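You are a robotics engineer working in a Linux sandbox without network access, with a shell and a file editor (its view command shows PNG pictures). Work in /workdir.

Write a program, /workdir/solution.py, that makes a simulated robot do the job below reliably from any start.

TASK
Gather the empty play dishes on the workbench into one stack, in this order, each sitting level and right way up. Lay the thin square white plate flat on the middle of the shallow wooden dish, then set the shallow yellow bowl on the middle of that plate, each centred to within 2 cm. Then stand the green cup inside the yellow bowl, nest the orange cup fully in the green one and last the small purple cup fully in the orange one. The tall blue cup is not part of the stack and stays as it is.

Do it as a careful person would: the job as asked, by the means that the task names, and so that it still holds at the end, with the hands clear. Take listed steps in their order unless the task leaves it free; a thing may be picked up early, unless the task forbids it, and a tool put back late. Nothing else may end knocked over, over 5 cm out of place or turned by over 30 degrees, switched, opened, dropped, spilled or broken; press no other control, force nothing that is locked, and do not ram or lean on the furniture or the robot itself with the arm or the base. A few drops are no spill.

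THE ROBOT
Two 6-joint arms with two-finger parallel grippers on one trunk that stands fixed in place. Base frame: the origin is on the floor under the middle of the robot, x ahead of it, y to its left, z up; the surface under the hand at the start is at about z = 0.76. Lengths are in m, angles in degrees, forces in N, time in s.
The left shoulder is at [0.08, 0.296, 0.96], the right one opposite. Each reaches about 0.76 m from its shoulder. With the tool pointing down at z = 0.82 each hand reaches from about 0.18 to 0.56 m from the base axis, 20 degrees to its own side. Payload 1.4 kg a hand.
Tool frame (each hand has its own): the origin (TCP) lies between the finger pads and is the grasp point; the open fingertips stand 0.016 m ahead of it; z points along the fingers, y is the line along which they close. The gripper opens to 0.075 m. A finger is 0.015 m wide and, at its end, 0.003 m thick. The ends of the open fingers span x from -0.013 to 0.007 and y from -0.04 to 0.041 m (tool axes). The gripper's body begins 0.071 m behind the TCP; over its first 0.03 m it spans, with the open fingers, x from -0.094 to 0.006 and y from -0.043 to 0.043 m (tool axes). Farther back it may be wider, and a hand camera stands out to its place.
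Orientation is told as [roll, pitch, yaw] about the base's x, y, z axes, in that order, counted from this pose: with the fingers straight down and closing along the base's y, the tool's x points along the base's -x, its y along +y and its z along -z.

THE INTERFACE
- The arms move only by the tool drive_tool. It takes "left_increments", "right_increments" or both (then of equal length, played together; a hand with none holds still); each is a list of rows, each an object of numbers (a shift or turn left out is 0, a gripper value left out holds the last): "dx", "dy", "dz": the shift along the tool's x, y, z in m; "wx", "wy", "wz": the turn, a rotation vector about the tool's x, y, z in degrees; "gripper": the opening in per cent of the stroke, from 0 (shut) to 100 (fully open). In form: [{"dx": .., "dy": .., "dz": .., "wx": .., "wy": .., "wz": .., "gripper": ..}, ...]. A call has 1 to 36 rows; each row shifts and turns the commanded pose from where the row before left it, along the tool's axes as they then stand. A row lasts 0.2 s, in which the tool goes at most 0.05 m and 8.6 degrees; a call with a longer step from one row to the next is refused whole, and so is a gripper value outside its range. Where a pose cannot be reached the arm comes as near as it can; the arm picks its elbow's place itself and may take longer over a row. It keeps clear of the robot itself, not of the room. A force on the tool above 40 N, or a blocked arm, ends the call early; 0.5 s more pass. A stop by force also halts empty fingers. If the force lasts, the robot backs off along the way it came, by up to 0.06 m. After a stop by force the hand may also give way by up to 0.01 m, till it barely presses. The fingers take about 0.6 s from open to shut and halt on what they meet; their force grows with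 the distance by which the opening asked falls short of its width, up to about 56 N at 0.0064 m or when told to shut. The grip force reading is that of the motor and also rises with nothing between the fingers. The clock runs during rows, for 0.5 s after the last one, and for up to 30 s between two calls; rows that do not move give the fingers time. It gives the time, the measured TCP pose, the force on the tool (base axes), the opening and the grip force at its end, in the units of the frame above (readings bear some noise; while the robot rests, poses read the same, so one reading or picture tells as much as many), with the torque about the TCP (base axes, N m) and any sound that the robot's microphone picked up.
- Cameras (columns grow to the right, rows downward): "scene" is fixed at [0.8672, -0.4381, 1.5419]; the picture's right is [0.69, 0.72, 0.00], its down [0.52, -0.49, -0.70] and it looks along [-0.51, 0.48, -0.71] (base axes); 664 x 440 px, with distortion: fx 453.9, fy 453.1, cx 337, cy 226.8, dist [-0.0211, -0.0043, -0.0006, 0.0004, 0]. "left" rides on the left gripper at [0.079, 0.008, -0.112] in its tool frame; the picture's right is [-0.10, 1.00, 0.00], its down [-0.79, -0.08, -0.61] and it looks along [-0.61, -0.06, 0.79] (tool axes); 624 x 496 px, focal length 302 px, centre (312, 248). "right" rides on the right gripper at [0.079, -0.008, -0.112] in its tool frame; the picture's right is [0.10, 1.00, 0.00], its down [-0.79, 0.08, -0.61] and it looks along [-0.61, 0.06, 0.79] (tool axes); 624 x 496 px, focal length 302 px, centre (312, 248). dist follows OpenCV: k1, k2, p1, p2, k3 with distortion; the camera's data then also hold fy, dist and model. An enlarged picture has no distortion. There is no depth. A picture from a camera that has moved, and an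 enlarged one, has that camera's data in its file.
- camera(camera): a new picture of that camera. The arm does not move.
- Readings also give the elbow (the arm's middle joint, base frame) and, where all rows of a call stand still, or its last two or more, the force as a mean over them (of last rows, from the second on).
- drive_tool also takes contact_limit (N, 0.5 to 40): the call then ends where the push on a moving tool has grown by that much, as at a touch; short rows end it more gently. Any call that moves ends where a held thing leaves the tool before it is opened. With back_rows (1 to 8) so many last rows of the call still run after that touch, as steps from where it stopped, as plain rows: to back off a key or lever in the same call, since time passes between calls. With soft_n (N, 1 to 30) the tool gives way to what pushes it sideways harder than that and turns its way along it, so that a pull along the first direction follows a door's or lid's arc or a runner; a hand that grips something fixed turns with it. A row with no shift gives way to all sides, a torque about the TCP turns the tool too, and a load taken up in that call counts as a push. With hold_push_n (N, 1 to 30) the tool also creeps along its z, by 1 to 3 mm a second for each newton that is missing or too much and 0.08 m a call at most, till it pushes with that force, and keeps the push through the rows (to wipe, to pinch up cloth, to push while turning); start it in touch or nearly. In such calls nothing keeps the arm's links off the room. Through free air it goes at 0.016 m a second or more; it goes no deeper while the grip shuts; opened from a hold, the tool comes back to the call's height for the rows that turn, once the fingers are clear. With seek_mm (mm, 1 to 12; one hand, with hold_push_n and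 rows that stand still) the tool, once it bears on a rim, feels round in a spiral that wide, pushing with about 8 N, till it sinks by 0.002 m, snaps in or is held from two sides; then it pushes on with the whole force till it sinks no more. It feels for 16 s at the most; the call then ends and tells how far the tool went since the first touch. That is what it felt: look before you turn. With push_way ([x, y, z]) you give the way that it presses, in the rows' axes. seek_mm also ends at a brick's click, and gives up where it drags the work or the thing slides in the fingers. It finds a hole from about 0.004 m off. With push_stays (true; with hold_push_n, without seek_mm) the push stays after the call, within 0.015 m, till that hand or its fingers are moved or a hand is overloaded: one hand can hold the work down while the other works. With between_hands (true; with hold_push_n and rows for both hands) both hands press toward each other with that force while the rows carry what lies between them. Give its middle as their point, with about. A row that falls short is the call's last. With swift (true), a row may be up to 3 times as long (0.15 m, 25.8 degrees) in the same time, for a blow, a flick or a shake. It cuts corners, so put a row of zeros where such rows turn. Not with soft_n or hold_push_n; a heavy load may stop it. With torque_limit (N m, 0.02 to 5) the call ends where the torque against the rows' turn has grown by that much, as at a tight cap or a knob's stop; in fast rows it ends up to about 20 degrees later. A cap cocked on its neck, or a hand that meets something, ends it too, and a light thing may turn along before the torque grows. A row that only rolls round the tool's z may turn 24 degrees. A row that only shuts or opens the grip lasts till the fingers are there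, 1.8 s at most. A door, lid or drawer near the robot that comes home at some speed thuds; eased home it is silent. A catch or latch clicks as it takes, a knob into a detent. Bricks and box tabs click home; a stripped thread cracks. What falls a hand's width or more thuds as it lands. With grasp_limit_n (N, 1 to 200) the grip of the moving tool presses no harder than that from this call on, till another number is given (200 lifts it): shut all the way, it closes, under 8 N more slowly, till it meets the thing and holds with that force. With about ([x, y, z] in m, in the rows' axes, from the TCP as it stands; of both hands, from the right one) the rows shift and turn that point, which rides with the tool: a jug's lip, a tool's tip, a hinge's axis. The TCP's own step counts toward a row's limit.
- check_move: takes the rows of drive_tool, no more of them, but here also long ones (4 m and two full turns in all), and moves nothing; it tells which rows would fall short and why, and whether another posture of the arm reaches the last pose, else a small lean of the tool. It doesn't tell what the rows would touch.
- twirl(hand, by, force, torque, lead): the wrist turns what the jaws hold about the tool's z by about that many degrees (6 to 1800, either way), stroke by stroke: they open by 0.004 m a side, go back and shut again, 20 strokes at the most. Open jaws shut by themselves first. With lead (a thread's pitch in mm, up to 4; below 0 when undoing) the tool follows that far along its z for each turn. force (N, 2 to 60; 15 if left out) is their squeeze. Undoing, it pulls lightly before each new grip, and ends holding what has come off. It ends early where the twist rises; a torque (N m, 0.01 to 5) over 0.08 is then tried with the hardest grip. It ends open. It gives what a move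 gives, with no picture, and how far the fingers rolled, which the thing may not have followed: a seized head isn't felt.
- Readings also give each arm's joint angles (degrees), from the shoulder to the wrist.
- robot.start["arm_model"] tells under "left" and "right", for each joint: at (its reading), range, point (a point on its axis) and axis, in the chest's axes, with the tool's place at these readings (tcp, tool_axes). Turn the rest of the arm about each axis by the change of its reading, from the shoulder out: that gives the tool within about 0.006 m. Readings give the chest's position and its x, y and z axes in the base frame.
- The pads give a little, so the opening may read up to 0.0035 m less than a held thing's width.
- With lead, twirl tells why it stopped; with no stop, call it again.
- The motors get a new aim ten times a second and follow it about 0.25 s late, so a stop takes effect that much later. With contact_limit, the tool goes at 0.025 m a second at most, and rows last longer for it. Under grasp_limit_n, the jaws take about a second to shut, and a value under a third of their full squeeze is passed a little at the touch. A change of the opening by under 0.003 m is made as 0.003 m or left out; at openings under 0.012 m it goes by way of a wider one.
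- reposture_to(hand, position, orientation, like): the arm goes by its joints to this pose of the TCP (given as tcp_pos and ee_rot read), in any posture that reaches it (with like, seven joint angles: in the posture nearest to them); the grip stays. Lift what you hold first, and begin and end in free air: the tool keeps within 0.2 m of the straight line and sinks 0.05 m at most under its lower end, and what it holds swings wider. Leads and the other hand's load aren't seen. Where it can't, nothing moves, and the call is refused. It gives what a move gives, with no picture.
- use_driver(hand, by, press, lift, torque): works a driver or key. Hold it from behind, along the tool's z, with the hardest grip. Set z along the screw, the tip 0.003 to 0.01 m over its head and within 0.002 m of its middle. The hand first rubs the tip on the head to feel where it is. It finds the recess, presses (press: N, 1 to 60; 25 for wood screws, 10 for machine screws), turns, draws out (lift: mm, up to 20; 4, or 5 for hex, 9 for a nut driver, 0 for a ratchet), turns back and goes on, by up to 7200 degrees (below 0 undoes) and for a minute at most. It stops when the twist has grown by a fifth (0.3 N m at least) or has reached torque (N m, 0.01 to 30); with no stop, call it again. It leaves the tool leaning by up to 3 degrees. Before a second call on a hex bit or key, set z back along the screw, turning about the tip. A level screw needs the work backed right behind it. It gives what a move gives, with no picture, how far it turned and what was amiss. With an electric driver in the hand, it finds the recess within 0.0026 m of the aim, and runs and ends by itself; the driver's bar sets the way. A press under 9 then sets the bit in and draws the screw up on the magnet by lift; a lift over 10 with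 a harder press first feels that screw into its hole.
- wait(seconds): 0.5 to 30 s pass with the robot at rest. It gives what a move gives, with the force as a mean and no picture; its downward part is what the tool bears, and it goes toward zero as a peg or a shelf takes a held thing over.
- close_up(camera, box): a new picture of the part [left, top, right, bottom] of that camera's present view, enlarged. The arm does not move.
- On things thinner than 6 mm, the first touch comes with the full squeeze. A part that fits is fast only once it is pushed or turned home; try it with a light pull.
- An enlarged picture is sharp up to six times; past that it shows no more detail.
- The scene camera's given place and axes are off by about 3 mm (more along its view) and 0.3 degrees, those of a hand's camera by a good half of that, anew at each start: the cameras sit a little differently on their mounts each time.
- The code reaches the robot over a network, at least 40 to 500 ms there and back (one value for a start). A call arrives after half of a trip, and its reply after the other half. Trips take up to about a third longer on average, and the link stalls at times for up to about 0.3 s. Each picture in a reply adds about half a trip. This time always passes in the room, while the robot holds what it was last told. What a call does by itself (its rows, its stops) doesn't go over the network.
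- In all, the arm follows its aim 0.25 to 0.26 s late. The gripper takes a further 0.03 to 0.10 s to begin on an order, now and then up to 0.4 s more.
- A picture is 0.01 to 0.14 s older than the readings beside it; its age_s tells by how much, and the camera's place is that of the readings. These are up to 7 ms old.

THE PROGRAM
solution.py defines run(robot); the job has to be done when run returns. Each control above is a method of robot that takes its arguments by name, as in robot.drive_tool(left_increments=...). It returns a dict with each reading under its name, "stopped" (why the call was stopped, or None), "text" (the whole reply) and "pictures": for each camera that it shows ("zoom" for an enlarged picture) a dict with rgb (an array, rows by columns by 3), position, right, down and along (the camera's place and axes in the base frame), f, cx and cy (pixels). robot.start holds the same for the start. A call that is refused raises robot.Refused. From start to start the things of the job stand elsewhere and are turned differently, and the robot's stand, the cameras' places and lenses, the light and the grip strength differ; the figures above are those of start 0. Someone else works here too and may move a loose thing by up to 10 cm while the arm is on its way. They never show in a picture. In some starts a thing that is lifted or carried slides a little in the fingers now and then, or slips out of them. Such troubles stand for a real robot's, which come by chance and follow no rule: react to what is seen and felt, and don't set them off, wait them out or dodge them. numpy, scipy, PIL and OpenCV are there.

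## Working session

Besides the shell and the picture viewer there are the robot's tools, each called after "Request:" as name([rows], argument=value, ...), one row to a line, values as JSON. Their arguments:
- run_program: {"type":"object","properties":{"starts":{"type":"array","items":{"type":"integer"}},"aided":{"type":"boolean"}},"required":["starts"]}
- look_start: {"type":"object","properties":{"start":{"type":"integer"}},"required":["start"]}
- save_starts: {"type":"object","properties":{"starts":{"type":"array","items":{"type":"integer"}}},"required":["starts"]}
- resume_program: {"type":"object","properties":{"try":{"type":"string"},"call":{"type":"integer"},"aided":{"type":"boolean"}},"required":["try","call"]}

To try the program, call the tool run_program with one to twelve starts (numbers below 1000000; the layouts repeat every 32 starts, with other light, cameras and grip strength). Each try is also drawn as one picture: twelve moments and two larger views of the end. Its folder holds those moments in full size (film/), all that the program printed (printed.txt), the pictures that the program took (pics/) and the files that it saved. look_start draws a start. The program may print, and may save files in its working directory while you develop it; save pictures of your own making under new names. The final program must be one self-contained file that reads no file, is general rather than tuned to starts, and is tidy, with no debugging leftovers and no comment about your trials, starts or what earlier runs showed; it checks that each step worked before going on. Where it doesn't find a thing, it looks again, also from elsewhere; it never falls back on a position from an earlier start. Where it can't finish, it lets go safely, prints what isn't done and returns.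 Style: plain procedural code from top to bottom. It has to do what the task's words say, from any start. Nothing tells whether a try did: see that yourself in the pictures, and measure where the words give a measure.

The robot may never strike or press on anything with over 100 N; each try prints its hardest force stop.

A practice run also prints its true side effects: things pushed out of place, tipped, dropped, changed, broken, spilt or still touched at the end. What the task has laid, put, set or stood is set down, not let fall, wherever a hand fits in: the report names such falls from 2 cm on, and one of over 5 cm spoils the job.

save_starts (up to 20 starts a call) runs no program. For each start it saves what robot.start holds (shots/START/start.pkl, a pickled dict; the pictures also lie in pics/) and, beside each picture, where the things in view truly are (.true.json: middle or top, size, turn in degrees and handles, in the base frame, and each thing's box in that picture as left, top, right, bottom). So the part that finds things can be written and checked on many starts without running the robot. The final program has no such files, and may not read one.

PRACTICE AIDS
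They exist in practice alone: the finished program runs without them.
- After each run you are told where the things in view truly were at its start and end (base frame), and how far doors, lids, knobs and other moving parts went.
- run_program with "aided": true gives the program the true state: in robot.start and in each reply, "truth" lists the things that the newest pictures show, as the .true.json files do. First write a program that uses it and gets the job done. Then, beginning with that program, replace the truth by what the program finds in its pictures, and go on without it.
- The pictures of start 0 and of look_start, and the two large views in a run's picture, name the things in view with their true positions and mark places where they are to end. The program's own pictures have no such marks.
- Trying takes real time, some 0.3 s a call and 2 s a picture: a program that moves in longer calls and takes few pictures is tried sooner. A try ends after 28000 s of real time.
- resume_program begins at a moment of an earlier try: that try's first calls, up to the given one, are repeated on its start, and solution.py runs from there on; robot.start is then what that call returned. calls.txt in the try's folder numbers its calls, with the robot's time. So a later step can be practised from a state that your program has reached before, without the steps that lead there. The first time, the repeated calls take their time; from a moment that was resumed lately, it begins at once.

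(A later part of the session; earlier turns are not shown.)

```bash
cd /workdir/dev; cat p5_steps.py
```

```text
# ---------------------------------------------------------------- the plate

def take_hold(job, hand, kind, pose):
    """Note that a hand now holds a piece, with this pose in the tool's frame."""
    del job.things[kind]
    job.held = SimpleNamespace(kind=kind, hand=hand, pose=pose, measured=False, taken=tool(job, hand))


def scoop(side, slant, pitch):
    """Two tool poses in the plate's frame: with the lower of the open fingers under a corner, and
    clamped on that corner.  The camera's side of the hand is towards the plate's +x."""
    sideways = np.array([0.0, -side, 0.0])
    ahead = np.cos(slant) * np.array([1.0, 0, 0]) + np.sin(slant) * sideways
    flat = np.stack([np.cross(side * UP, ahead), side * UP, ahead], 1)
    corner = -unit(np.array([1.0, 0, 0]) + sideways)
    pitched = turn(pitch * np.cross(UP, ahead)) @ flat
    under = 0.044 * corner - 0.012 * UP + pitched @ [-0.001, side * STROKE / 2, -TIP]
    clamped = 0.0425 * corner + PLATE_THICK / 2 * UP + flat @ [-0.001, 0, -TIP]
    return (under, pitched), (clamped, flat)


def before_corner(plate, under, back, up=0.0):
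    """The scooping pose, drawn back and raised."""
    pose = compose(plate, under)
    return shifted(pose, up * UP - back * unit(pose[1][:, 2] * [1, 1, 0]))


def lay_poses(seat, quarter, slope, hold):
    """Tool poses for laying the plate on a seat: its far edge stands; the loosened fingers follow it
    a little; its near edge sinks on the open lower finger (two poses); that finger is drawn out; the
    hand is clear."""
    flat = seat[1] @ turn(quarter * np.pi / 2 * UP)
    R = flat @ turn([0, slope, 0])
    ahead = flat[:, 0]
    edge = seat[0] + (PLATE_HALF - 0.009) * ahead
    stood = compose((edge - PLATE_HALF * R[:, 0], R), inverse(hold))
    deeper = shifted(stood, 0.006 * ahead - 0.003 * UP)
    opened = shifted(deeper, -LAY_OPENING / 2 * R[:, 2])
    start = placed(opened, np.array([0.001, 0, TIP]))[2] - edge[2]
    sunk = []
    for drop in np.array([0.5, 1]) * (start - 0.016):
        height = 2 * PLATE_HALF * np.sin(slope) + opened[0][2] - stood[0][2] - drop
        run = np.sqrt(4 * PLATE_HALF ** 2 - height ** 2) - 2 * PLATE_HALF * np.cos(slope)
        sunk.append(shifted(deeper, (LAY_OPENING / 2 * np.sin(slope) + 0.003 - run) * ahead - drop * UP))
    drawn = shifted(sunk[1], -0.03 * ahead + 0.002 * UP)
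    return stood, deeper, *sunk, drawn, shifted(drawn, -0.005 * ahead + 0.05 * UP)


def plan_lay(job, hand, hold, seat):
    """The easiest way to lay the plate that the scene camera can watch: cost, quarter turn and slope."""
    plans = []
    for quarter in range(4):
        for slope in np.radians([40, 47, 54, 61]):
            poses = lay_poses(seat, quarter, slope, hold)
            cost = 2 * effort(job, hand, tuple(map(np.array, zip(*poses))), LAY_OPENING, ("dish", "plate")).mean()
            plate = compose(poses[0], hold)
            points = placed(plate, corners("plate")[:4] * [0.9, 0.9, 1])
            rays = unit(job.scene["pos"] - points)
            centres, radii = arm_balls(hand, *poses[0], 0.0)
            offsets = centres[None] - points[:, None]
            blocked = (np.linalg.norm(np.cross(offsets, rays[:, None]), axis=2) < radii + 0.005)
            blocked &= (offsets * rays[:, None]).sum(2) > 0
            facing = rays[0] @ plate[1][:, 2]
            cost += 0.6 * blocked.any(1).sum() ** 2 + 6 * np.clip(1 - facing / 0.5, 0, 1.2) ** 2
            plans.append((cost + 4 * (slope - np.radians(47)) ** 2, quarter, slope))
    return min(plans)


def plan_scoop(job):
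    """The easiest way to take the plate: cost, hand, quarter turn of the plate's frame, and the scoop."""
    plans = []
    p, R = job.things["plate"]
    for hand in SHOULDERS:
        for side in (1, -1):
            for slant in np.radians([30, 45, 60]):
                later = plan_lay(job, hand, inverse(scoop(side, slant, 0)[1]), seat_of(job, "plate"))[0]
                for pitch in np.radians([6, 10, 14, 18, 22]):
                    under, clamped = scoop(side, slant, pitch)
                    for quarter in range(4):
                        plate = p, R @ turn(quarter * np.pi / 2 * UP)
                        poses = before_corner(plate, under, 0.05, 0.09), before_corner(plate, under, 0.0)
                        cost = sum(effort(job, hand, pose, STROKE, ("plate", "blue")) for pose in poses)
                        cost += later + 16 * pitch ** 2 + 8 * (slant - np.pi / 4) ** 2
                        plans.append((cost, hand, quarter, (under, clamped)))
    return min(plans, key=lambda plan: plan[0])


def take_plate(job):
    cost, hand, quarter, (under, clamped) = plan_scoop(job)
    if cost >= 400:
        raise Trouble("no hand can both take and lay the plate")
    job.things["plate"] = compose(job.things["plate"], upright(0, 0, 0, quarter * np.pi / 2))
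    make_room(job, hand)
    travel(job, hand, before_corner(job.things["plate"], under, 0.05, 0.09), STROKE)
    sight(job, hand, "plate", wide=True)
    plate = job.things["plate"]
    job.refuge = hand, before_corner(plate, under, 0.05)
    for back in (0.05, 0.03):
        reach(job, hand, before_corner(plate, under, back), within=0.004)
        sight(job, hand, "plate", wide=False)
    reach(job, hand, before_corner(plate, under, 0.014), 0.005, within=0.004)
    reach(job, hand, before_corner(plate, under, 0.0), 0.005, within=0.0025)
    sight(job, hand, "plate", wide=False)
    dip = -under[1][2, 2]
    grip(job, hand, 0.068, 0.06, 0.052)
    if dip > 0.2:
        drive(job, hand, [before_corner(plate, under, 0.0375 * dip - 0.004, 0.08 * dip - 0.015)], 0.005)
    grip(job, hand, 0.044, 0.036, 0.028, 0.02, 0.012, 0.0, 0.0)
    take_hold(job, hand, "plate", inverse(clamped))
    job.refuge = None
    drive(job, hand, [shifted(tool(job, hand), 0.035 * UP)], 0.008)


def watch_plate(job, rise):
    """Measure the held plate and the dish in one enlarged scene picture."""
    hand, hold = job.held.hand, job.held.pose
    expected = compose(tool(job, hand), hold)
    view = scene_view(job, (expected[0] + job.things["dish"][0]) / 2)
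    others = occluders(job, "plate")
    starts = search_across(view, [("plate", expected)], others, 0.035, 1)
    pose, agree, seen = best_fit(view, "plate", expected, (0.008, rise, 3, 6), others, starts)
    if not convincing("plate", agree, seen):
        raise Trouble("the plate is not seen in the fingers")
    correct(job, hand, compose(pose, inverse(hold)))
    pose, agree, seen = fit(view, "dish", job.things["dish"], (0.002, 0.0005, 0.2, 1), occluders(job, "dish"))
    if seen > 0.3 and not convincing("dish", agree, seen):
        raise Trouble("the dish is not where it was")


def let_plate_down(job, poses):
    hand = job.held.hand
    _, deeper, midway, lowered, drawn, away = poses
    release(job, 0.008, 0.014)
    job.refuge = hand, away
    drive(job, hand, [deeper], 0.004)
    grip(job, hand, 0.022, 0.03, 0.04, LAY_OPENING)
    DBG(job)
    drive(job, hand, [midway, shifted(lowered, 0.003 * UP)], 0.004)
    reach(job, hand, lowered, 0.004, within=0.003)
    DBG(job)
    drive(job, hand, [drawn], 0.004)
    drive(job, hand, [away], 0.015)
    job.refuge = None


def lay_plate(job):
    hand, seat = job.held.hand, seat_of(job, "plate")
    cost, quarter, slope = plan_lay(job, hand, job.held.pose, seat)
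    if cost >= 300:
        raise Trouble("the dish is out of reach")
    poses = lay_poses(seat, quarter, slope, job.held.pose)
    stood = poses[0]
    travel(job, hand, shifted(stood, 0.04 * UP))
    job.refuge = hand, tool(job, hand)
    watch_plate(job, 0.003)
    reach(job, hand, shifted(stood, 0.016 * UP), within=0.002)
    watch_plate(job, 0.002)
    reach(job, hand, shifted(stood, 0.007 * UP), 0.005, within=0.002)
    touch_down(job, hand)
    lowest = placed(compose(tool(job, hand), job.held.pose), corners("plate"))[:, 2].min()
    correct(job, hand, shifted(tool(job, hand), (SEATS["plate"] - 0.002 - lowest) * UP))
    drive(job, hand, [shifted(stood, 0.008 * UP)], 0.005)
    watch_plate(job, 0.001)
    reach(job, hand, shifted(stood, 0.005 * UP), 0.005, within=0.002)
    drive(job, hand, [shifted(stood, -0.002 * UP)], 0.003)
    DBG(job)
    job.things["plate"] = seat
    let_plate_down(job, poses)


# ---------------------------------------------------------------- the bowl and the cups

def pinch(kind, side, pitch):
    """The tool's pose in a vessel's frame with one finger on each face of its wall."""
    rim, _, height = ROUND[kind]
    flare = np.radians(20 if kind == "bowl" else 4)
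    depth = 0.0125 if kind in NESTED else 0.018
    wall = np.array([np.sin(flare), 0, np.cos(flare)])
    y = side * np.array([np.cos(flare), 0, -np.sin(flare)])
    along = np.cross(wall, y)
    z = -wall * np.cos(pitch) - along * np.sin(pitch)
    ahead = TIP * np.cos(pitch) + max(0.007 * np.sin(pitch), -0.005 * np.sin(pitch))
    p = np.array([rim - 0.002, 0, height]) + 0.003 * along - (depth - ahead) * wall
    return p, np.stack([np.cross(y, z), y, z], 1)


def all_round(pose, grasp):
    """The tool's poses for a grasp taken at every angle round a vessel."""
    turns = pose[1] @ turn(np.radians(np.arange(0, 360, 8))[:, None] * UP)
    return pose[0] + turns @ grasp[0], turns @ grasp[1]


def looking_pose(pose):
    return shifted(pose, -0.075 * pose[1][..., 2])


def take_effort(job, hand, kind, poses):
    stages = (poses, shifted(poses, 0.05 * UP), looking_pose(poses))
    ignore = ORDER if in_stack(job, kind) else [kind]
    return sum(effort(job, hand, stage, PINCH_OPENING, ignore) for stage in stages) / 2


def put_effort(job, hand, kind, poses):
    stages = (shifted(poses, 0.005 * UP), shifted(poses, entry_height(kind) * UP))
    ignore = ORDER[:ORDER.index(kind) + 1]
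    return sum(effort(job, hand, stage, PINCH_OPENING, ignore) for stage in stages) * 0.75


def top_of(kind):
    return SEATS[kind] + corners(kind)[:, 2].max()


def entry_height(kind):
    """How far over its seat a vessel is clear of the stack under it."""
    return max(top_of(lower) for lower in ORDER[:ORDER.index(kind)]) - SEATS[kind] + 0.014


def support_of(kind):
    return ORDER[ORDER.index(kind) - 1]


def seat_of(job, kind):
    """A piece's pose when it sits in the middle of the one under it."""
    support = support_of(kind)
    return compose(job.things[support], upright(0, 0, SEATS[kind] - SEATS[support]))


def plan_pinch(job, kind, source, target):
    """The easiest way to move a vessel from one pose to another: cost, hand and the tool's pose."""
    plans = []
    for hand in SHOULDERS:
        for side in (1, -1):
            for pitch in np.radians([-12, 0, 10, 20, 28, 36, 44, 52]):
                grasp = pinch(kind, side, pitch)
                poses = all_round(source, grasp)
                taking = take_effort(job, hand, kind, poses)
                putting = put_effort(job, hand, kind, all_round(target, grasp))
                i = taking.argmin()
                plans.append((taking[i] + min(putting.min(), 2 * RELAY) + 4 * pitch ** 2, hand, (poses[0][i], poses[1][i])))
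    return min(plans, key=lambda plan: plan[0])


def take_vessel(job, kind):
    cost, hand, pose = plan_pinch(job, kind, job.things[kind], seat_of(job, kind))
    if cost >= 400:
        raise Trouble(f"no hand can take the {kind}")
    make_room(job, hand)
    travel(job, hand, looking_pose(pose), PINCH_OPENING)
    job.refuge = hand, shifted(pose, 0.04 * UP)
    sight(job, hand, kind, wide=True)
    reach(job, hand, shifted(pose, 0.028 * UP), 0.015, within=0.003)
    sight(job, hand, kind, wide=False)
    reach(job, hand, pose, within=0.002)
    sight(job, hand, kind, wide=False)
    reach(job, hand, pose)
    grip(job, hand, 0.02, 0.012, 0.0, 0.0)
    take_hold(job, hand, kind, compose(inverse(tool(job, hand)), job.things[kind]))
    drive(job, hand, [shifted(tool(job, hand), 0.025 * UP)], 0.008)
    job.refuge = None
    check_hold(job, hand_view(job, hand))


def over(job, seat, facing, height):
    """The tool's pose, turned about like facing, that has the held vessel in line with a seat and over it."""
    p, R = job.held.pose
    facing = levelling(facing @ R[:, 2], seat[1][:, 2]) @ facing
    return seat[0] + height * seat[1][:, 2] - facing @ p, facing


def stack_vessel(job):
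    kind, hand = job.held.kind, job.held.hand
    support, seat, entry = support_of(kind), seat_of(job, kind), entry_height(kind)
    poses = all_round(seat, inverse(job.held.pose))
    costs = put_effort(job, hand, kind, poses)
    facing = poses[1][costs.argmin()]
    hover = over(job, seat, facing, entry + 0.005)
    back = facing[:, 2] / facing[2, 2] * [1, 1, 0] * min(entry + 0.02, 0.06)
    across = unit(facing[:, 1] * [1, 1, 0])
    looks = [shifted(hover, back + aside * across) for aside in (0.085, -0.085, 0.06, -0.06)]
    costs = [effort(job, hand, look, 0.0) + 8 * np.linalg.norm(look[0] - tool(job, hand)[0]) for look in looks]
    travel(job, hand, looks[np.argmin(np.add(costs, [0, 0, 2, 2]))])
    sight(job, hand, support, wide=True)
    travel(job, hand, over(job, seat, facing, entry))
    job.refuge = hand, tool(job, hand)
    sight(job, hand, support, wide=False)
    reach(job, hand, over(job, seat, facing, entry - 0.006))
    sight(job, hand, support, wide=False)
    if kind in NESTED:
        tips = placed(over(job, seat, facing, 0), np.array([[0.007, 0, TIP], [-0.005, 0, TIP]]))
        lowest = top_of(support) - SEATS[kind] + 0.004 - ((tips - seat[0]) @ seat[1][:, 2]).min()
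        reach(job, hand, over(job, seat, facing, entry - 0.012), within=0.002)
        drive(job, hand, [over(job, seat, facing, lowest + 0.012)], 0.005)
        sight(job, hand, support, wide=False)
        drive(job, hand, [over(job, seat, facing, lowest)], 0.003)
        let_go(job, seat, 0.011)
    else:
        reach(job, hand, over(job, seat, facing, 0.009), within=0.002)
        sight(job, hand, support, wide=False)
        reach(job, hand, over(job, seat, facing, 0.006), 0.004)
        drive(job, hand, [over(job, seat, facing, -0.001)], 0.002)
        if kind == "green":
            level_in_bowl(job, seat, facing)
        let_go(job, seat, 0.008, 0.013, 0.02, 0.026)


def level_in_bowl(job, seat, facing):
    """The bowl's sloping wall holds the green cup at any small tilt, so it is set straight before it is let go."""
    hand = job.held.hand
    for _ in range(3):
        sight(job, hand, "bowl", wide=False)
        p, R = compose(tool(job, hand), job.held.pose)
        DBG4("SEAT level", (p - seat[0]) * 1000, tilt_of(R), _S.T["green"]["tilt"], np.array(_S.T["green"]["centre"]) * 1000 - np.array(_S.T["bowl"]["centre"]) * 1000)
        if tilt_of(R) < 1.5 and p[2] - seat[0][2] < 0.003:
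            return
        drive(job, hand, [over(job, seat, facing, np.clip(p[2] - seat[0][2] - 0.003, -0.001, 0.002))], 0.002)


def let_go(job, place, *openings):
    kind, hand = job.held.kind, job.held.hand
    job.things[kind] = place
    release(job, *openings)
    drive(job, hand, [shifted(tool(job, hand), 0.04 * UP)], 0.01)
    job.refuge = None


def bare_spots(job):
    """Places on the bench that show nothing but wood, those that both hands reach best first."""
    view = scene_view(job)
    wood = colour_mask(view, "dish")
    spots = [upright(x, y, BENCH) for x in np.arange(0.3, 0.5, 0.03) for y in np.arange(-0.4, 0.41, 0.04)]
    disc = np.vstack([radius * ring(16) for radius in (0.02, 0.045, 0.07)])
    taken = np.array([pose[0] for pose in job.things.values()] + [np.zeros(3)])
    spots = [spot for spot in spots if np.linalg.norm((taken - spot[0])[:, :2], axis=1).min() > 0.13
             and sample(wood, project(view, (spot[0] + disc)[None])).mean() > 0.9]
    return sorted(spots, key=lambda spot: np.linalg.norm(spot[0] - MIDDLE[0]))


def set_aside(job):
    """Set what a hand holds down on a bare part of the bench."""
    kind, hand = job.held.kind, job.held.hand
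    for spot in bare_spots(job):
        if kind == "plate":
            cost, quarter, slope = plan_lay(job, hand, job.held.pose, spot)
            poses = lay_poses(spot, quarter, slope, job.held.pose)
            pose = poses[0]
        else:
            poses = all_round(spot, inverse(job.held.pose))
            costs = effort(job, hand, poses, PINCH_OPENING)
            cost, pose = 5 * costs.min(), (poses[0][costs.argmin()], poses[1][costs.argmin()])
        if cost < 15:
            break
    else:
        raise Trouble(f"there is no room to set the {kind} down")
    travel(job, hand, shifted(pose, 0.03 * UP))
    reach(job, hand, shifted(pose, 0.014 * UP), within=0.004)
    touch_down(job, hand)
    correct(job, hand, shifted(tool(job, hand), (pose[0][2] - 0.002 - tool(job, hand)[0][2]) * UP))
    if kind == "plate":
        job.things[kind] = spot
        let_plate_down(job, poses)
    else:
        let_go(job, spot, 0.008, 0.013, 0.02, 0.026)


def place(job):
    """Put the held piece on the stack.  If that is a strain and another grasp does better, set it aside for that."""
    kind, hand = job.held.kind, job.held.hand
    if kind == "plate":
        return lay_plate(job)
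    seat = seat_of(job, kind)
    cost = put_effort(job, hand, kind, all_round(seat, inverse(job.held.pose))).min()
    if cost > RELAY and cost > plan_pinch(job, kind, MIDDLE, seat)[0] + 1:
        return set_aside(job)
    if cost >= 400:
        raise Trouble("the stack is out of reach")
    return stack_vessel(job)


def in_stack(job, kind):
    return np.linalg.norm(job.things[kind][0][:2] - job.things["dish"][0][:2]) < 0.05
```

```bash
cd /workdir/dev; cat p6_main.py hook.py; cat st.sh lg.sh build.sh ed.py; cat x1.py
```

```text
# ---------------------------------------------------------------- the job

def begin(robot):
    job = SimpleNamespace(robot=robot, now=dict(robot.start), things={}, box=None, held=None, refuge=None,
                          kind="plate", active="left", tried={kind: [] for kind in ORDER})
    job.error = {hand: (np.zeros(3), np.eye(3)) for hand in SHOULDERS}
    job.lead = {hand: np.zeros(6) for hand in SHOULDERS}
    job.gain = {name: colour_gain(picture, np.ones(3)) for name, picture in robot.start["pictures"].items()}
    return job


def still_there(job, view, kind):
    """Whether a level piece is seen about where it was; its place is brought up to date."""
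    known = job.things[kind]
    starts = [known] + [start for start, _ in search(view, kind, known[0][2], near(known[0], 0.025))]
    fits = [fit(view, kind, start, (0.005, 0.0005, 0.3, 5), occluders(job, kind)) for start in starts]
    pose, agree, seen = max(fits, key=lambda result: result[1])
    if convincing(kind, agree, seen):
        job.things[kind] = upright(*pose[0][:2], known[0][2], yaw_of(pose[1]))
    return convincing(kind, agree, seen)


def measure(job, view, kind):
    """Measure how a piece sits in the stack.  Returns whether it is seen there."""
    if kind in ("plate", "bowl") and still_there(job, view, kind):
        return True
    known, others = job.things[kind], occluders(job, kind)
    seat = seat_of(job, kind) if support_of(kind) in job.things else known
    spread = (0.003, 0.008, 4, 10) if kind in NESTED else (0.004, 0.002, 4, 10) if kind == "green" else (0.01, 0.003, 6, 10)
    starts = [known] + search_across(view, [(kind, known)], others, 0.03, 1)
    pose, agree, seen = best_fit(view, kind, (seat[0], known[1]), spread, others, starts)
    if convincing(kind, agree, seen):
        job.things[kind] = pose
    return convincing(kind, agree, seen)


def stacked(job):
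    """The pieces that lie on the dish, from the bottom up."""
    return [kind for kind in ORDER[1:] if kind in job.things and "dish" in job.things and in_stack(job, kind)]


def fault(job, kind):
    """What is wrong with a piece's place in the stack, or None."""
    if kind not in stacked(job) or support_of(kind) not in ["dish"] + stacked(job):
        return "is not in the stack"
    p, R = compose(inverse(seat_of(job, kind)), job.things[kind])
    if p[2] > 0.008:
        return "does not sit all the way down"
    if np.hypot(*p[:2]) > (0.019 if kind == "plate" else 0.015):
        return "is off the middle"
    if tilt_of(R) > (8 if kind in NESTED else 4):
        return f"is tilted by {tilt_of(R):.0f} degrees"
    return None


def check_stack(job):
    """Find the dish and measure what lies on it.  A top piece that is not seen there is forgotten."""
    view = scene_view(job, job.things["dish"][0] + 0.03 * UP) if "dish" in job.things else None
    if view is None or not still_there(job, view, "dish"):
        load = {kind: job.things.pop(kind) for kind in stacked(job)}
        before = job.things.get("dish")
        find(job, "dish")
        job.things.update({kind: shifted(pose, job.things["dish"][0] - before[0]) for kind, pose in load.items()})
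        view = scene_view(job, job.things["dish"][0] + 0.03 * UP)
    stack = stacked(job)
    for kind in stack:
        if not measure(job, view, kind) and kind == stack[-1]:
            del job.things[kind]
    DBG2(job)


def survey(job):
    """Take the free hands out of the way and look where everything is."""
    for hand in SHOULDERS:
        if job.held is None or job.held.hand != hand:
            park(job, hand)
    scene_view(job)
    if not job.things:
        find(job, "plate")
    if job.things.get("plate", (UP,))[0][2] == BENCH + ROUND["blue"][2]:
        job.things["blue"] = upright(*job.things["plate"][0][:2], BENCH)
    check_stack(job)
    job.box = job.box or find_box(job.scene, job.things["dish"][0])
    if job.held is None:
        for kind in ORDER[1:]:
            if kind not in stacked(job) and not (kind in job.things and still_there(job, job.scene, kind)):
                find(job, kind)


def next_piece(job):
    """The top piece of the stack if it is worth setting again, else the first that is missing, or None."""
    stack = stacked(job)
    if job.held is None and stack and stack[-1] != "plate" and fault(job, stack[-1]) and len(job.tried[stack[-1]]) < 4:
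        return stack[-1]
    return next((kind for kind in ORDER[1:] if kind not in stack), None)


def back_off(job):
    """Get the hands away from the pieces after a step went wrong."""
    if job.held is not None:
        grip(job, job.held.hand, 0.0, 0.0)
        if job.now[job.held.hand + "_opening"] < 0.0007:
            job.held = None
    if job.refuge is not None:
        hand, pose = job.refuge
        job.refuge = None
        drive(job, hand, [pose], 0.008)
    if job.held is not None:
        travel(job, job.held.hand, shifted(job.held.taken, 0.035 * UP))


def give_up(job):
    """Empty the hands safely and take them clear."""
    for _ in range(3):
        try:
            back_off(job)
            if job.held is not None:
                set_aside(job)
            for hand in SHOULDERS:
                park(job, hand)
            return
        except Trouble as trouble:
            print(f"Could not let go: {trouble}.")


def run(robot):
    job = begin(robot)
    while len(job.tried[job.kind]) < MOST_TRIES:
        try:
            back_off(job)
            survey(job)
            kind = next_piece(job)
            if kind is None:
                break
            job.kind = kind
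            if job.held is not None and job.held.kind != kind:
                set_aside(job)
                continue
            if job.held is None:
                take_plate(job) if kind == "plate" else take_vessel(job, kind)
            place(job)
        except Trouble as trouble:
            print(f"Trying again: {trouble}.")
            DBG3(job, trouble)
        job.tried[job.kind].append(tool(job, job.active)[1])
    else:
        give_up(job)
    faults = [f"the {kind} {fault(job, kind)}" for kind in ORDER[1:] if fault(job, kind)]
    print("Not done: " + "; ".join(faults) + "." if faults else "The stack is complete.")


# ---------------------------------------------------------------- DEV HOOK
import pickle as _pk, os as _os, sys as _sys, traceback as _tb
np.set_printoptions(precision=1, suppress=True, linewidth=200)
_N = {'art tile':'plate','coin dish':'dish','bubble trough':'bowl','big nesting cup':'green','middle nesting cup':'orange','small nesting cup':'purple','plastic cup':'blue'}
_S = SimpleNamespace(job=None, n=0, log=[], calls=0, T={}, sum=[])
_print = print
def print(*a, **k):
    t = ' '.join(map(str, a))
    if t.startswith(('Trying', 'Could', 'Trace', 'The ', 'Not ', 'SUM')): _S.sum.append(f"{_S.job.now['clock']:.0f}s v{_S.n} " + t[-400:])
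    with open('log.txt', 'a') as f: f.write(t + '\n')
_drive = drive
def drive(job, hand, poses, step, opening=None):
    _S.goal = poses[-1]
    _drive(job, hand, poses, step, opening)
_fit, _begin, _send, _run, _correct, _make_view = fit, begin, send, run, correct, make_view
def begin(robot):
    _S.job = _begin(robot); return _S.job
def make_view(picture, gain):
    v = _make_view(picture, gain); _S.n += 1; v['n'] = _S.n; v['gain'] = gain
    for t in _S.job.now.get('truth', []):
        if t['name'] in _N: _S.T[_N[t['name']]] = t
    cv2.imwrite(f'v{_S.n:03d}.jpg', picture['rgb'][..., ::-1], [cv2.IMWRITE_JPEG_QUALITY, 97])
    v['pic'] = {k: x for k, x in picture.items() if k != 'rgb'}
    return v
def fit(view, kind, prior, spread, others=(), start=None):
    r = _fit(view, kind, prior, spread, others, start)
    (p, R), a, s = r
    f = _sys._getframe(1)
    while f.f_code.co_name in ('<genexpr>', '<listcomp>', 'best_fit'): f = f.f_back
    by = f.f_code.co_name
    line = f"  v{view['n']:03d} {by[:10]:10s} {kind:6s} a {a:.2f} s {s:.2f} dp {(p - prior[0]) * 1000} dr {np.degrees(rotvec_of(R @ prior[1].T))}"
    if kind in _S.T:
        t = _S.T[kind]; c = p + R[:, 2] * corners(kind)[:, 2].max() / 2
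        line += f" | true {np.array(t['centre']) * 1000} tilt {t['tilt']} err {(c - t['centre']) * 1000}"
    print(line)
    _S.log.append(dict(n=view['n'], kind=kind, prior=prior, spread=spread, others=list(others), start=start, result=r, pic=view['pic'], gain=view['gain'],
                       pos=view['pos'], axes=view['axes'], free=np.packbits(view['free'] > 0.5), T=dict(_S.T), by=by))
    return r
def correct(job, hand, pose):
    _correct(job, hand, pose); print(f"     error {hand} {job.error[hand][0] * 1000} {np.degrees(rotvec_of(job.error[hand][1]))}")
def send(job, hand, rows, **options):
    try: _send(job, hand, rows, **options)
    finally:
        n = job.now; f = _sys._getframe(1)
        while f.f_code.co_name in ('drive', 'reach', 'travel', 'grip', 'touch_down', 'release', 'let_go'): name = f.f_code.co_name; f = f.f_back
        print(f"{n['clock']:6.1f} {f.f_code.co_name}:{name} {hand[0]} rows {len(rows)} at {tool(job, hand)[0] * 1000} miss {(tool(job, hand)[0] - _S.goal[0]) * 1000} F {np.array(n[hand + '_contact_force'])} open {n[hand + '_opening'] * 1000:.1f} gf {n[hand + '_gripper_force']} q {np.round(joints_for(hand, *read_pose(job, hand))).astype(int)}",
              n['text'][:200].replace('\n', ' ') if n['stopped'] or 'reach' in n['text'] else '')
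def run(robot):
    try: _run(robot)
    except Exception: print(_tb.format_exc())
    _print(*_S.sum, sep='\n')
    _pk.dump(_S.log, open('fits.pkl', 'wb'))
def DBG(job):
    scene_view(job, job.things['dish'][0] + 0.02 * UP); t = _S.T['plate']
    print('SEAT dbg', (np.array(t['centre']) - _S.T['dish']['centre']) * 1000, t['tilt'], t['yaw'])
def DBG2(job):
    line = []
    for k in stacked(job):
        if support_of(k) not in job.things or k not in _S.T: continue
        p, R = compose(inverse(seat_of(job, k)), job.things[k]); t = _S.T[k]
        line.append(f"{k[:2]} {np.hypot(*p[:2]) * 1000:.0f}/{np.hypot(*(np.array(t['centre']) - _S.T[support_of(k)]['centre'])[:2]) * 1000:.0f}mm {tilt_of(job.things[k][1]):.0f}/{t['tilt']}d" + (f" z{p[2]*1000:.0f}" if k in NESTED else ''))
    if line: print('SEAT', ' | '.join(line))
def DBG3(job, trouble):
    if 'stopped' in str(trouble):
        job.now.update(job.robot.wait(seconds=1)); scene_view(job); hand_view(job, job.active); t = _S.T.get(job.kind)
        print('SUM state', job.kind, job.now[job.active + '_opening'], tool(job, job.active)[0] * 1000, t['centre'], t['tilt'])
DBG4 = print
#!/bin/bash
# st.sh run-number : short summary of each start
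for d in /workdir/runs/$1_*; do echo "== $(basename $d) $(grep -o '^ *[0-9]*\.[0-9] ' $d/log.txt | tail -1)"; grep -h "^SEAT dbg" $d/log.txt | cut -c10- | sed 's/  */ /g' | tr '\n' ';'; echo; grep -h "^SEAT [lp]" $d/log.txt | cut -c6- | sed 's/  */ /g; s/\(\.[0-9]\)[0-9]*/\1/g' | awk '/^level/{print} !/^level/{n=split($0,a,"|"); printf "%s%s\n", (n>1?a[n-1]"|":""), a[n]; last=$0} END{print "END " last}'; done
#!/bin/bash
# lg.sh run from to  (clock range)
awk -v a=$2 -v b=$3 '$1 ~ /^[0-9]+\.[0-9]$/ {t=$1+0} t>=a && t<=b' /workdir/runs/$1*/log.txt | grep -v 'still_ther\|pick_out' | sed 's/  */ /g; s/\[ /[/g; s/ \]/]/g; s/ gf [0-9.]*//' | cut -c1-175
#!/bin/bash
cd /workdir/dev
cat p1_head.py p2_vision.py p3_arm.py p4_look.py p5_steps.py p6_main.py > /tmp/all.py
if [ "$1" = dev ]; then cat /tmp/all.py hook.py > ../solution.py; else grep -v '^ *DBG' /tmp/all.py > ../solution.py; fi
python3 -m py_compile ../solution.py && wc -l ../solution.py
def sub(f,a,b,n=1):
    s=open(f).read(); assert s.count(a)>=1,(f,a); open(f,'w').write(s.replace(a,b,n))
def func(f,name,new):
    """replace a whole top-level function"""
    import re
    s=open(f).read(); m=re.search(r'^def %s\(.*?(?=^\S|\Z)'%name,s[0:],re.S|re.M)
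    a=s.index('def %s('%name); m=re.search(r'\n\n\n(?=\S)',s[a:]); b=a+m.start()+1 if m else len(s)
    open(f,'w').write(s[:a]+new.strip('\n')+'\n'+s[b:] if new else s[:a]+s[b+2:])
import numpy as np
N = {'art tile':'plate','plastic cup':'blue'}
def run(robot):
    def T(tag, q):
        r = robot.close_up(camera='scene', box=[0,0,664,440])
        print(tag, q['right_opening'], [((np.array(t['centre'])*1000).round().astype(int).tolist(), t['tilt'], t['yaw']) for t in r['truth'] if t['name'] in N], q['right_tcp_pos'])
    def D(rows, **k):
        return robot.drive_tool(right_increments=rows, **k)
    for o in (68, 60, 52, 40, 28, 16, 8, 0):
        T(o, D([{'gripper': o/0.75}, {'dx': 0.0}]))
```

Request:
resume_program(try="017_start14", call=19, aided=true)

```text
start 14: the program ran to its end; ended at 36 s after 16 calls; force stops 0; side effects: tile is still touched; picture: runs/018_start14/film.png
truly, at the start (base frame, m): art tile middle [0.212, -0.566, 0.862], turned 45.0 degrees; coin dish middle [0.395, -0.344, 0.766], turned 77.0 degrees; bubble trough middle [0.585, -0.199, 0.781], turned -36.0 degrees; big nesting cup middle [0.492, -0.035, 0.79], turned -26.0 degrees; bubble cup top [0.585, -0.199, 0.764], turned -36.0 degrees; middle nesting cup middle [0.318, -0.198, 0.788], turned 3.0 degrees; nest cup top [0.492, -0.035, 0.764], turned -26.0 degrees; small nesting cup middle [0.401, -0.136, 0.786], turned -73.0 degrees; nest cup top [0.318, -0.198, 0.764], turned 3.0 degrees; plastic cup middle [0.212, -0.566, 0.81], turned 45.0 degrees; cell tester test button middle [0.29, -0.643, 0.789], slid to -0.0 (shut 0.0, open 0.003); rechargeable cell middle [0.214, -0.701, 0.791], turned -135.0 degrees; cell tester contact flap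 middle [0.347, -0.7, 0.84], turned to -0.0 degrees (shut 0.0, open 115.0); rechargeable cell middle [0.243, -0.731, 0.791], turned -135.0 degrees; cell tester middle [0.318, -0.672, 0.798], turned -135.0 degrees; rechargeable cell middle [0.273, -0.761, 0.791], turned -135.0 degrees
truly, at the end (base frame, m): art tile middle [0.21, -0.579, 0.871], turned 45.0 degrees; coin dish middle [0.395, -0.344, 0.766], turned 77.0 degrees; bubble trough middle [0.585, -0.199, 0.781], turned -36.0 degrees; big nesting cup middle [0.492, -0.035, 0.79], turned -26.0 degrees; bubble cup top [0.585, -0.199, 0.764], turned -36.0 degrees; middle nesting cup middle [0.318, -0.198, 0.788], turned 3.0 degrees; nest cup top [0.492, -0.035, 0.764], turned -26.0 degrees; small nesting cup middle [0.401, -0.136, 0.786], turned -73.0 degrees; nest cup top [0.318, -0.198, 0.764], turned 3.0 degrees; plastic cup middle [0.212, -0.565, 0.81], turned 45.0 degrees; cell tester test button middle [0.29, -0.643, 0.789], slid to -0.0 (shut 0.0, open 0.003); rechargeable cell middle [0.214, -0.701, 0.791], turned -135.0 degrees; cell tester middle [0.318, -0.672, 0.798], turned -135.0 degrees; cell tester contact flap middle [0.347, -0.7, 0.84], turned to -0.0 degrees (shut 0.0, open 115.0); rechargeable cell middle [0.243, -0.731, 0.791], turned -135.0 degrees; disc polisher crank middle [0.442, -0.562, 0.822], turned to 0.0 degrees (shut 0.0, open 360.0)
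truly, parts that move: cell tester test button slides from 0 (shut) to 3 (open) mm: -0 at the start, -0 to -0 on the way, -0 at the end; cell tester contact flap turns from 0 (shut) to 115 (open) degrees: -0 at the start, -0 to -0 on the way, -0 at the end; disc polisher crank turns from 0 (shut) to 360 (open) degrees: 0 at the start, 0 to 0 on the way, 0 at the end; disc polisher lid turns from 0 (shut) to 100 (open) degrees: -0 at the start, -0 to -0 on the way, -0 at the end
68 0.0681 [([212, -566, 862], 0, 45.0), ([212, -566, 810], 0, 45.0)] [0.2073, -0.5206, 0.8921]
60 0.06 [([212, -567, 863], 1, 45.0), ([212, -566, 810], 0, 45.0)] [0.2069, -0.5206, 0.892]
52 0.052 [([212, -568, 864], 3, 45.0), ([212, -566, 810], 0, 45.0)] [0.2069, -0.5207, 0.8919]
40 0.04 [([212, -571, 866], 7, 46.0), ([212, -566, 810], 0, 45.0)] [0.207, -0.5208, 0.8918]
28 0.0281 [([211, -573, 867], 10, 46.0), ([212, -566, 810], 0, 45.0)] [0.2065, -0.5205, 0.8915]
16 0.0161 [([211, -575, 868], 14, 46.0), ([212, -566, 810], 0, 45.0)] [0.2068, -0.5207, 0.8917]
8 0.008 [([211, -578, 869], 16, 45.0), ([212, -566, 810], 0, 45.0)] [0.207, -0.5205, 0.8916]
0 0.003 [([210, -579, 871], 21, 45.0), ([212, -565, 810], 0, 45.0)] [0.2064, -0.5219, 0.8964]
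```

```bash
cd /workdir/dev; ./lg.sh 017_start14 0 45; head -30 ../runs/017_start14/calls.txt | cut -c1-150
```

```text
 4.5 park:travel l rows 19 at [286.3 525.5 1069.] miss [-0.1 -0.9 0.2] F [-0.4 -0.1 -0.8] open 75.0 q [45 0 85 70 0 0] 
 8.7 park:travel r rows 18 at [285.8 -524.9 1069.2] miss [-0.6 1.5 0.4] F [-1.2 -0.2 -1.9] open 75.0 q [-45 0 85 70 0 0] 
 17.4 take_plate:travel r rows 20 at [227.9 -471.5 976.] miss [0.6 -1.9 -2.8] F [0.8 -1. 1.7] open 75.0 q [-8 8 123 69 -66 20] 
 v009 sight plate a 0.95 s 0.86 dp [3. -5.2 0.9] dr [-2. -2.9 1.3] | true [212. -566. 862.] tilt 0 err [2.8 -1.3 0.9]
 v009 sight plate a 0.95 s 0.86 dp [3. -5.2 0.9] dr [-2. -2.9 1.3] | true [212. -566. 862.] tilt 0 err [2.8 -1.3 0.9]
 v009 sight plate a 0.48 s 0.87 dp [-1.2 -2.8 -1.1] dr [-1.1 -1.4 -0.4] | true [212. -566. 862.] tilt 0 err [-1.4 1. -1.1]
 v009 sight plate a 0.51 s 0.93 dp [-10.5 -7.2 8.9] dr [-1.1 0.1 0.3] | true [212. -566. 862.] tilt 0 err [-10.6 -3.4 8.9]
 v009 sight plate a 0.95 s 0.86 dp [3. -5. 1.] dr [-1.9 -3. 1.2] | true [212. -566. 862.] tilt 0 err [2.8 -1.1 1.]
 error right [5. 0.7 1.5] [2. 2.9 -1.3]
 21.1 take_plate:reach r rows 13 at [226.7 -470.3 889.6] miss [-0.7 -0.7 0.8] F [0.8 -1.2 1.5] open 75.0 q [-7 17 136 42 -69 20] 
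 v010 sight plate a 0.84 s 1.00 dp [-0.3 -0.8 0.] dr [0.8 0.1 -0.] | true [212. -566. 862.] tilt 0 err [-0.4 3. 0.]
 error right [5.2 1.9 0.3] [1.2 2.9 -1.2]
 22.7 take_plate:reach r rows 4 at [223.6 -488.6 890.9] miss [1.7 0.3 2.1] F [3.5 2.2 -2.8] open 75.0 q [-12 12 140 29 -69 6] 
 v011 sight plate a 0.87 s 1.00 dp [-1. -0.9 2.6] dr [0.5 -0. -0.1] | true [212. -566. 862.] tilt 0 err [-1.2 2.9 2.6]
 error right [6.1 3.1 -3.] [0.8 2.9 -1.1]
 24.5 take_plate:reach r rows 5 at [217. -505. 889.3] miss [-0.5 -0.8 0.6] F [2.9 1.9 -0.7] open 75.0 q [-17 10 143 19 -68 -6] 
 25.9 take_plate:reach r rows 4 at [213.3 -517.4 889.7] miss [-0.4 0.3 1.] F [3.2 1.3 -0.8] open 75.0 q [-20 8 145 11 -67 -13] 
 v012 sight plate a 0.77 s 0.97 dp [-2. -0.4 1.3] dr [-0.6 -0.8 0.1] | true [212. -566. 862.] tilt 0 err [-2.1 3.4 1.3]
 error right [8.6 3.3 -3.9] [1.3 3.7 -1.3]
 27.7 take_plate:grip r rows 4 at [215.8 -517.5 887.8] miss [2.1 0.2 -1.] F [3.7 0.8 -0.8] open 52.0 q [-20 8 146 10 -67 -14] 
 29.3 take_plate:drive r rows 5 at [215.8 -507.6 902.5] miss [-0.6 0.4 -1.2] F [-0.5 -1.9 -2.2] open 52.0 q [-18 5 143 21 -67 -8] 
 32.7 take_plate:grip r rows 8 at [216.2 -507.5 904.1] miss [-0.2 0.5 0.4] F [-0.4 -1. -1.7] open 0.0 q [-18 5 143 21 -68 -8] 
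 34.5 take_plate:drive r rows 6 at [216.3 -507.2 937.2] miss [0.1 0.3 -1.9] F [0.2 -0.1 -2.2] open 0.0 q [-18 -1 140 30 -68 -8] 
 42.4 lay_plate:travel r rows 36 at [356.4 -404. 986.1] miss [-24.8 -27.6 102.9] F [3.8 -0.6 2.] open 0.0 q [-24 -13 117 53 22 -92] 
1 4.5 s drive_tool
2 8.7 s drive_tool
3 8.7 s camera
4 9.2 s close_up
5 10.6 s close_up
6 10.9 s close_up
7 11.1 s close_up
8 11.5 s close_up
9 11.8 s close_up
10 12.1 s close_up
11 17.4 s drive_tool
12 17.5 s camera
13 21.1 s drive_tool
14 21.2 s camera
15 22.7 s drive_tool
16 22.8 s camera
17 24.5 s drive_tool
18 25.9 s drive_tool
19 26.0 s camera
20 27.7 s drive_tool
21 29.3 s drive_tool
22 32.7 s drive_tool
23 34.5 s drive_tool
24 42.4 s drive_tool
25 45.8 s drive_tool
26 45.9 s close_up
27 47.3 s drive_tool
28 48.3 s drive_tool
29 54.7 s drive_tool
30 54.9 s camera
```

```bash
cd /workdir/dev; ./lg.sh 017_start13 78 158; cat show.py | head -40
```

```text
 85.5 park:travel r rows 36 at [301.5 -524.9 1062.9] miss [15.1 1.5 -5.9] F [0.5 0. -1.8] open 49.6 q [-44 6 79 73 2 -7] 
 86.9 park:travel r rows 3 at [287.3 -526.3 1070.3] miss [0.9 0.1 1.5] F [0.5 1.4 -2.7] open 49.6 q [-46 5 78 75 1 -5] 
SEAT pl 7/7mm 0/0d
 97.8 take_vessel:travel l rows 36 at [516.6 159.2 865.1] miss [1.5 -2.9 23.2] F [-0.4 0.4 1.] open 30.3 q [-19 22 124 -21 -1 25] 
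 99.0 take_vessel:travel l rows 2 at [514.1 159.9 843.2] miss [-1. -2.2 1.3] F [0.5 -0.3 1.8] open 30.3 q [-19 25 126 -25 -1 25] 
 v021 sight bowl a 0.88 s 1.00 dp [-0.1 3.7 -9.7] dr [0.1 1. 9.5] | true [600. 189. 781.] tilt 0 err [3.5 -4. -10.2]
 v021 sight bowl a 0.88 s 1.00 dp [0.1 3.7 -9.8] dr [0. 1. 6.5] | true [600. 189. 781.] tilt 0 err [3.7 -4. -10.3]
 v021 sight bowl a 0.88 s 1.00 dp [0.1 3.7 -9.8] dr [0. 1. 6.5] | true [600. 189. 781.] tilt 0 err [3.7 -4. -10.3]
 v021 sight bowl a 0.88 s 1.00 dp [0.1 3.7 -9.8] dr [0. 1. 6.4] | true [600. 189. 781.] tilt 0 err [3.7 -4. -10.3]
 v021 sight bowl a 0.88 s 1.00 dp [0.1 3.7 -9.8] dr [0. 1. 6.5] | true [600. 189. 781.] tilt 0 err [3.7 -4. -10.3]
 error left [-1.7 -3.7 8.2] [0. -1. 0.]
 102.4 take_vessel:reach l rows 6 at [574.4 141.2 828.3] miss [1.5 -0.8 1.8] F [-5. 0.1 1.2] open 30.3 q [-18 38 109 -21 -1 25] 
 v022 sight bowl a 0.81 s 0.84 dp [1.2 3.5 0.9] dr [-0.2 0.1 3.4] | true [600. 189. 781.] tilt 0 err [4.5 -4.1 0.4]
 error left [-3. -7.5 7.] [0.2 -1.1 -0.]
 104.7 take_vessel:reach l rows 5 at [572.8 142. 798.1] miss [-0.1 0.1 -0.4] F [-1.8 -0.5 2.4] open 30.3 q [-18 43 109 -25 -1 25] 
 v023 sight bowl a 0.81 s 0.95 dp [-0.2 -0.3 -0.2] dr [0.4 0.7 7.3] | true [600. 189. 781.] tilt 0 err [3.4 -8.1 -0.7]
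 error left [-3.3 -6.9 7.1] [-0.1 -1.8 0.]
 107.6 take_vessel:grip l rows 5 at [574.6 142.5 800.2] miss [1.7 0.5 1.7] F [-0.6 0.9 2.2] open 4.1 q [-18 43 109 -26 -1 26] 
 109.4 take_vessel:drive l rows 5 at [572.8 143.2 821.4] miss [-1.8 0.7 -3.8] F [0.4 0.1 -2.4] open 4.1 q [-18 39 109 -21 -2 25] 
 v024 check_hold bowl a 0.94 s 0.87 dp [2.8 -2.7 0.7] dr [-0.3 1.4 2.1] | true [601. 187. 801.] tilt 2 err [3.5 -7.5 1.1]
 116.6 stack_vessel:travel l rows 29 at [447.3 -133. 829.3] miss [3.1 1.4 0.8] F [-0.1 -0.6 1.9] open 4.1 q [-50 45 98 -18 2 23] 
 v025 check_hold bowl a 0.93 s 0.45 dp [-0.1 -0.3 -0.9] dr [1.1 1.6 5.2] | true [492. -106. 807.] tilt 1 err [1.4 -10.7 3.4]
 v025 check_hold bowl a 0.91 s 0.46 dp [-0. -0.1 -0.2] dr [-0.3 0.1 -0.] | true [492. -106. 807.] tilt 1 err [1. -10. 4.1]
 v025 sight plate a 0.00 s 0.00 dp [0. 0. 0.] dr [0. 0. 0.] | true [602. -115. 766.] tilt 0 err [2. -5.4 0.]
Trying again: the plate is not where it was.
 118.8 back_off:grip l rows 3 at [447.2 -132.9 829.1] miss [3. 1.5 0.6] F [-0.2 1.3 2.] open 4.1 q [-50 45 98 -18 2 23] 
 125.2 back_off:travel l rows 28 at [573.7 139.8 833.4] miss [-0.9 -2.7 -1.8] F [0.4 0.2 2.2] open 4.1 q [-18 38 108 -20 -2 25] 
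SEAT pl 7/7mm 0/0d
 133.3 stack_vessel:travel l rows 30 at [628. -69.7 886.8] miss [22.7 -11.2 58.3] F [-1.6 1.1 7.7] open 4.1 q [-25 67 43 20 -44 64] 
Trying again: the left arm cannot follow its way.
 134.7 back_off:grip l rows 3 at [628.1 -69.7 886.7] miss [22.8 -11.2 58.2] F [-1.1 1.2 7.2] open 4.1 q [-25 67 43 20 -44 64] 
 141.1 back_off:travel l rows 28 at [544.2 153.9 807.7] miss [-30.4 11.4 -27.5] F [0.1 0.4 1.3] open 4.1 q [-18 37 109 -11 0 25] 
SEAT pl 7/7mm 0/0d
 149.1 stack_vessel:travel l rows 29 at [444.5 -132.4 824.3] miss [0.4 2.5 -4.2] F [-0.5 -0.1 2.7] open 4.1 q [-50 45 98 -18 2 23] 
 v030 check_hold bowl a 0.91 s 0.42 dp [0.2 0.3 -0.1] dr [-0.6 -0.3 -0.3] | true [489. -105. 802.] tilt 1 err [1.2 -9.8 4.]
 v030 check_hold bowl a 0.91 s 0.42 dp [-0. -0. 0.] dr [-0.2 -0. 6.] | true [489. -105. 802.] tilt 1 err [1.1 -10.2 4.1]
 v030 sight plate a 0.00 s 0.00 dp [0. 0. 0.] dr [0. 0. 0.] | true [602. -115. 766.] tilt 0 err [2. -5.4 0.]
Trying again: the plate is not where it was.
 151.3 back_off:grip l rows 3 at [444.5 -132.3 824.2] miss [0.4 2.6 -4.3] F [0.7 0.6 2.3] open 4.1 q [-50 45 98 -18 2 23] 
 157.9 back_off:travel l rows 29 at [573.9 141. 832.3] miss [-0.7 -1.5 -2.9] F [-0.4 -1.2 1.8] open 4.1 q [-18 38 109 -20 -2 26] 
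SEAT pl 7/7mm 0/0d
Traceback (most recent call last):
 File "solution.py", line 1370, in run
 try: _run(robot)
 ~~~~^^^^^^^
 File "solution.py", line 1311, in run
 place(job)
 ~~~~~^^^^^
 File "solution.py", line 1160, in place
 if cost > RELAY and cost > plan_pinch(job, kind, MIDDLE, seat)[0] + 1:
 ~~~~~~~~~~^^^^^^^^^^^^^^^^^^^^^^^^^
 File "solution.py", line 1024, in plan_pinch
 taking = take_effort(job, hand, kind, poses)
 File "solution.py", line 987, in take_effort
 ignore = ORDER if in_stack(job, kind) else [kind]
 ~~~~~~~~^^^^^^^^^^^
 File "solution.py", line 1168, in in_stack
 return np.linalg.norm(job.things[kind][0][:2] - job.things["dish"][0][:2]) < 0.05
 ~~~~~~~~~~^^^^^^
KeyError: 'bowl'

import sys,pickle,glob
for f in ('p1_head','p2_vision'): exec(open(f'/workdir/dev/{f}.py').read())
def rebuild(run,e):
    pic=dict(e['pic']); pic['rgb']=cv2.imread(f"{run}/v{e['n']:03d}.jpg")[...,::-1].copy()
    v=make_view(pic,e['gain']); v['pos']=e['pos']; v['axes']=e['axes']
    v['free']=np.unpackbits(e['free'])[:v['free'].size].reshape(v['free'].shape).astype(np.float32)
    return v
def draw(v,k,pose,img,others=(),col=None):
    try: P,N,W,w,s=outline(v,k,pose,others)
    except Exception: return
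    for (x,y),ww in zip(project(v,P),W):
        cv2.circle(img,(int(x*16),int(y*16)),10,col or ((255,0,255) if ww else (0,255,255)),-1,cv2.LINE_AA,4)
def canvas(v,n):
    img=(np.clip(v['image'],0,1)**0.8*255).astype(np.uint8).copy()
    cs,_=cv2.findContours((v['free']<0.5).astype(np.uint8),cv2.RETR_LIST,cv2.CHAIN_APPROX_SIMPLE); cv2.drawContours(img,cs,-1,(255,60,60),1)
    cv2.putText(img,str(n),(5,25),0,0.8,(255,255,255),2); return img
def save(tiles,name='/tmp/a.png',cols=3):
    H=max(t.shape[0] for t in tiles); W=max(t.shape[1] for t in tiles)
    tiles=[np.pad(t,((0,H-t.shape[0]),(0,W-t.shape[1]),(0,0))) for t in tiles]
    cols=min(cols,len(tiles)); tiles+=[tiles[0]*0]*(-len(tiles)%cols)
    cv2.imwrite(name,np.vstack([np.hstack(tiles[i:i+cols]) for i in range(0,len(tiles),cols)])[...,::-1])
if __name__=='__main__':
    run=glob.glob(f'/workdir/runs/{sys.argv[1]}*')[0]; log=pickle.load(open(run+'/fits.pkl','rb')); tiles=[]
    for n in map(int,sys.argv[2:]):
        es=[e for e in log if e['n']==n]
        if not es:
            img=cv2.imread(f"{run}/v{n:03d}.jpg")[...,::-1].copy(); cv2.putText(img,str(n),(5,25),0,0.8,(255,255,255),2); tiles.append(img); continue
        v=rebuild(run,es[0]); img=canvas(v,n)
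        for k in set(e['kind'] for e in es):
            e=max([e for e in es if e['kind']==k],key=lambda e:e['result'][1]); draw(v,k,e['result'][0],img,e['others'])
        tiles.append(img)
    save(tiles)
```

```bash
cd /workdir/dev; python3 show.py 017_start13 1 21 24 25 26 30
```

```text
(no output)
```

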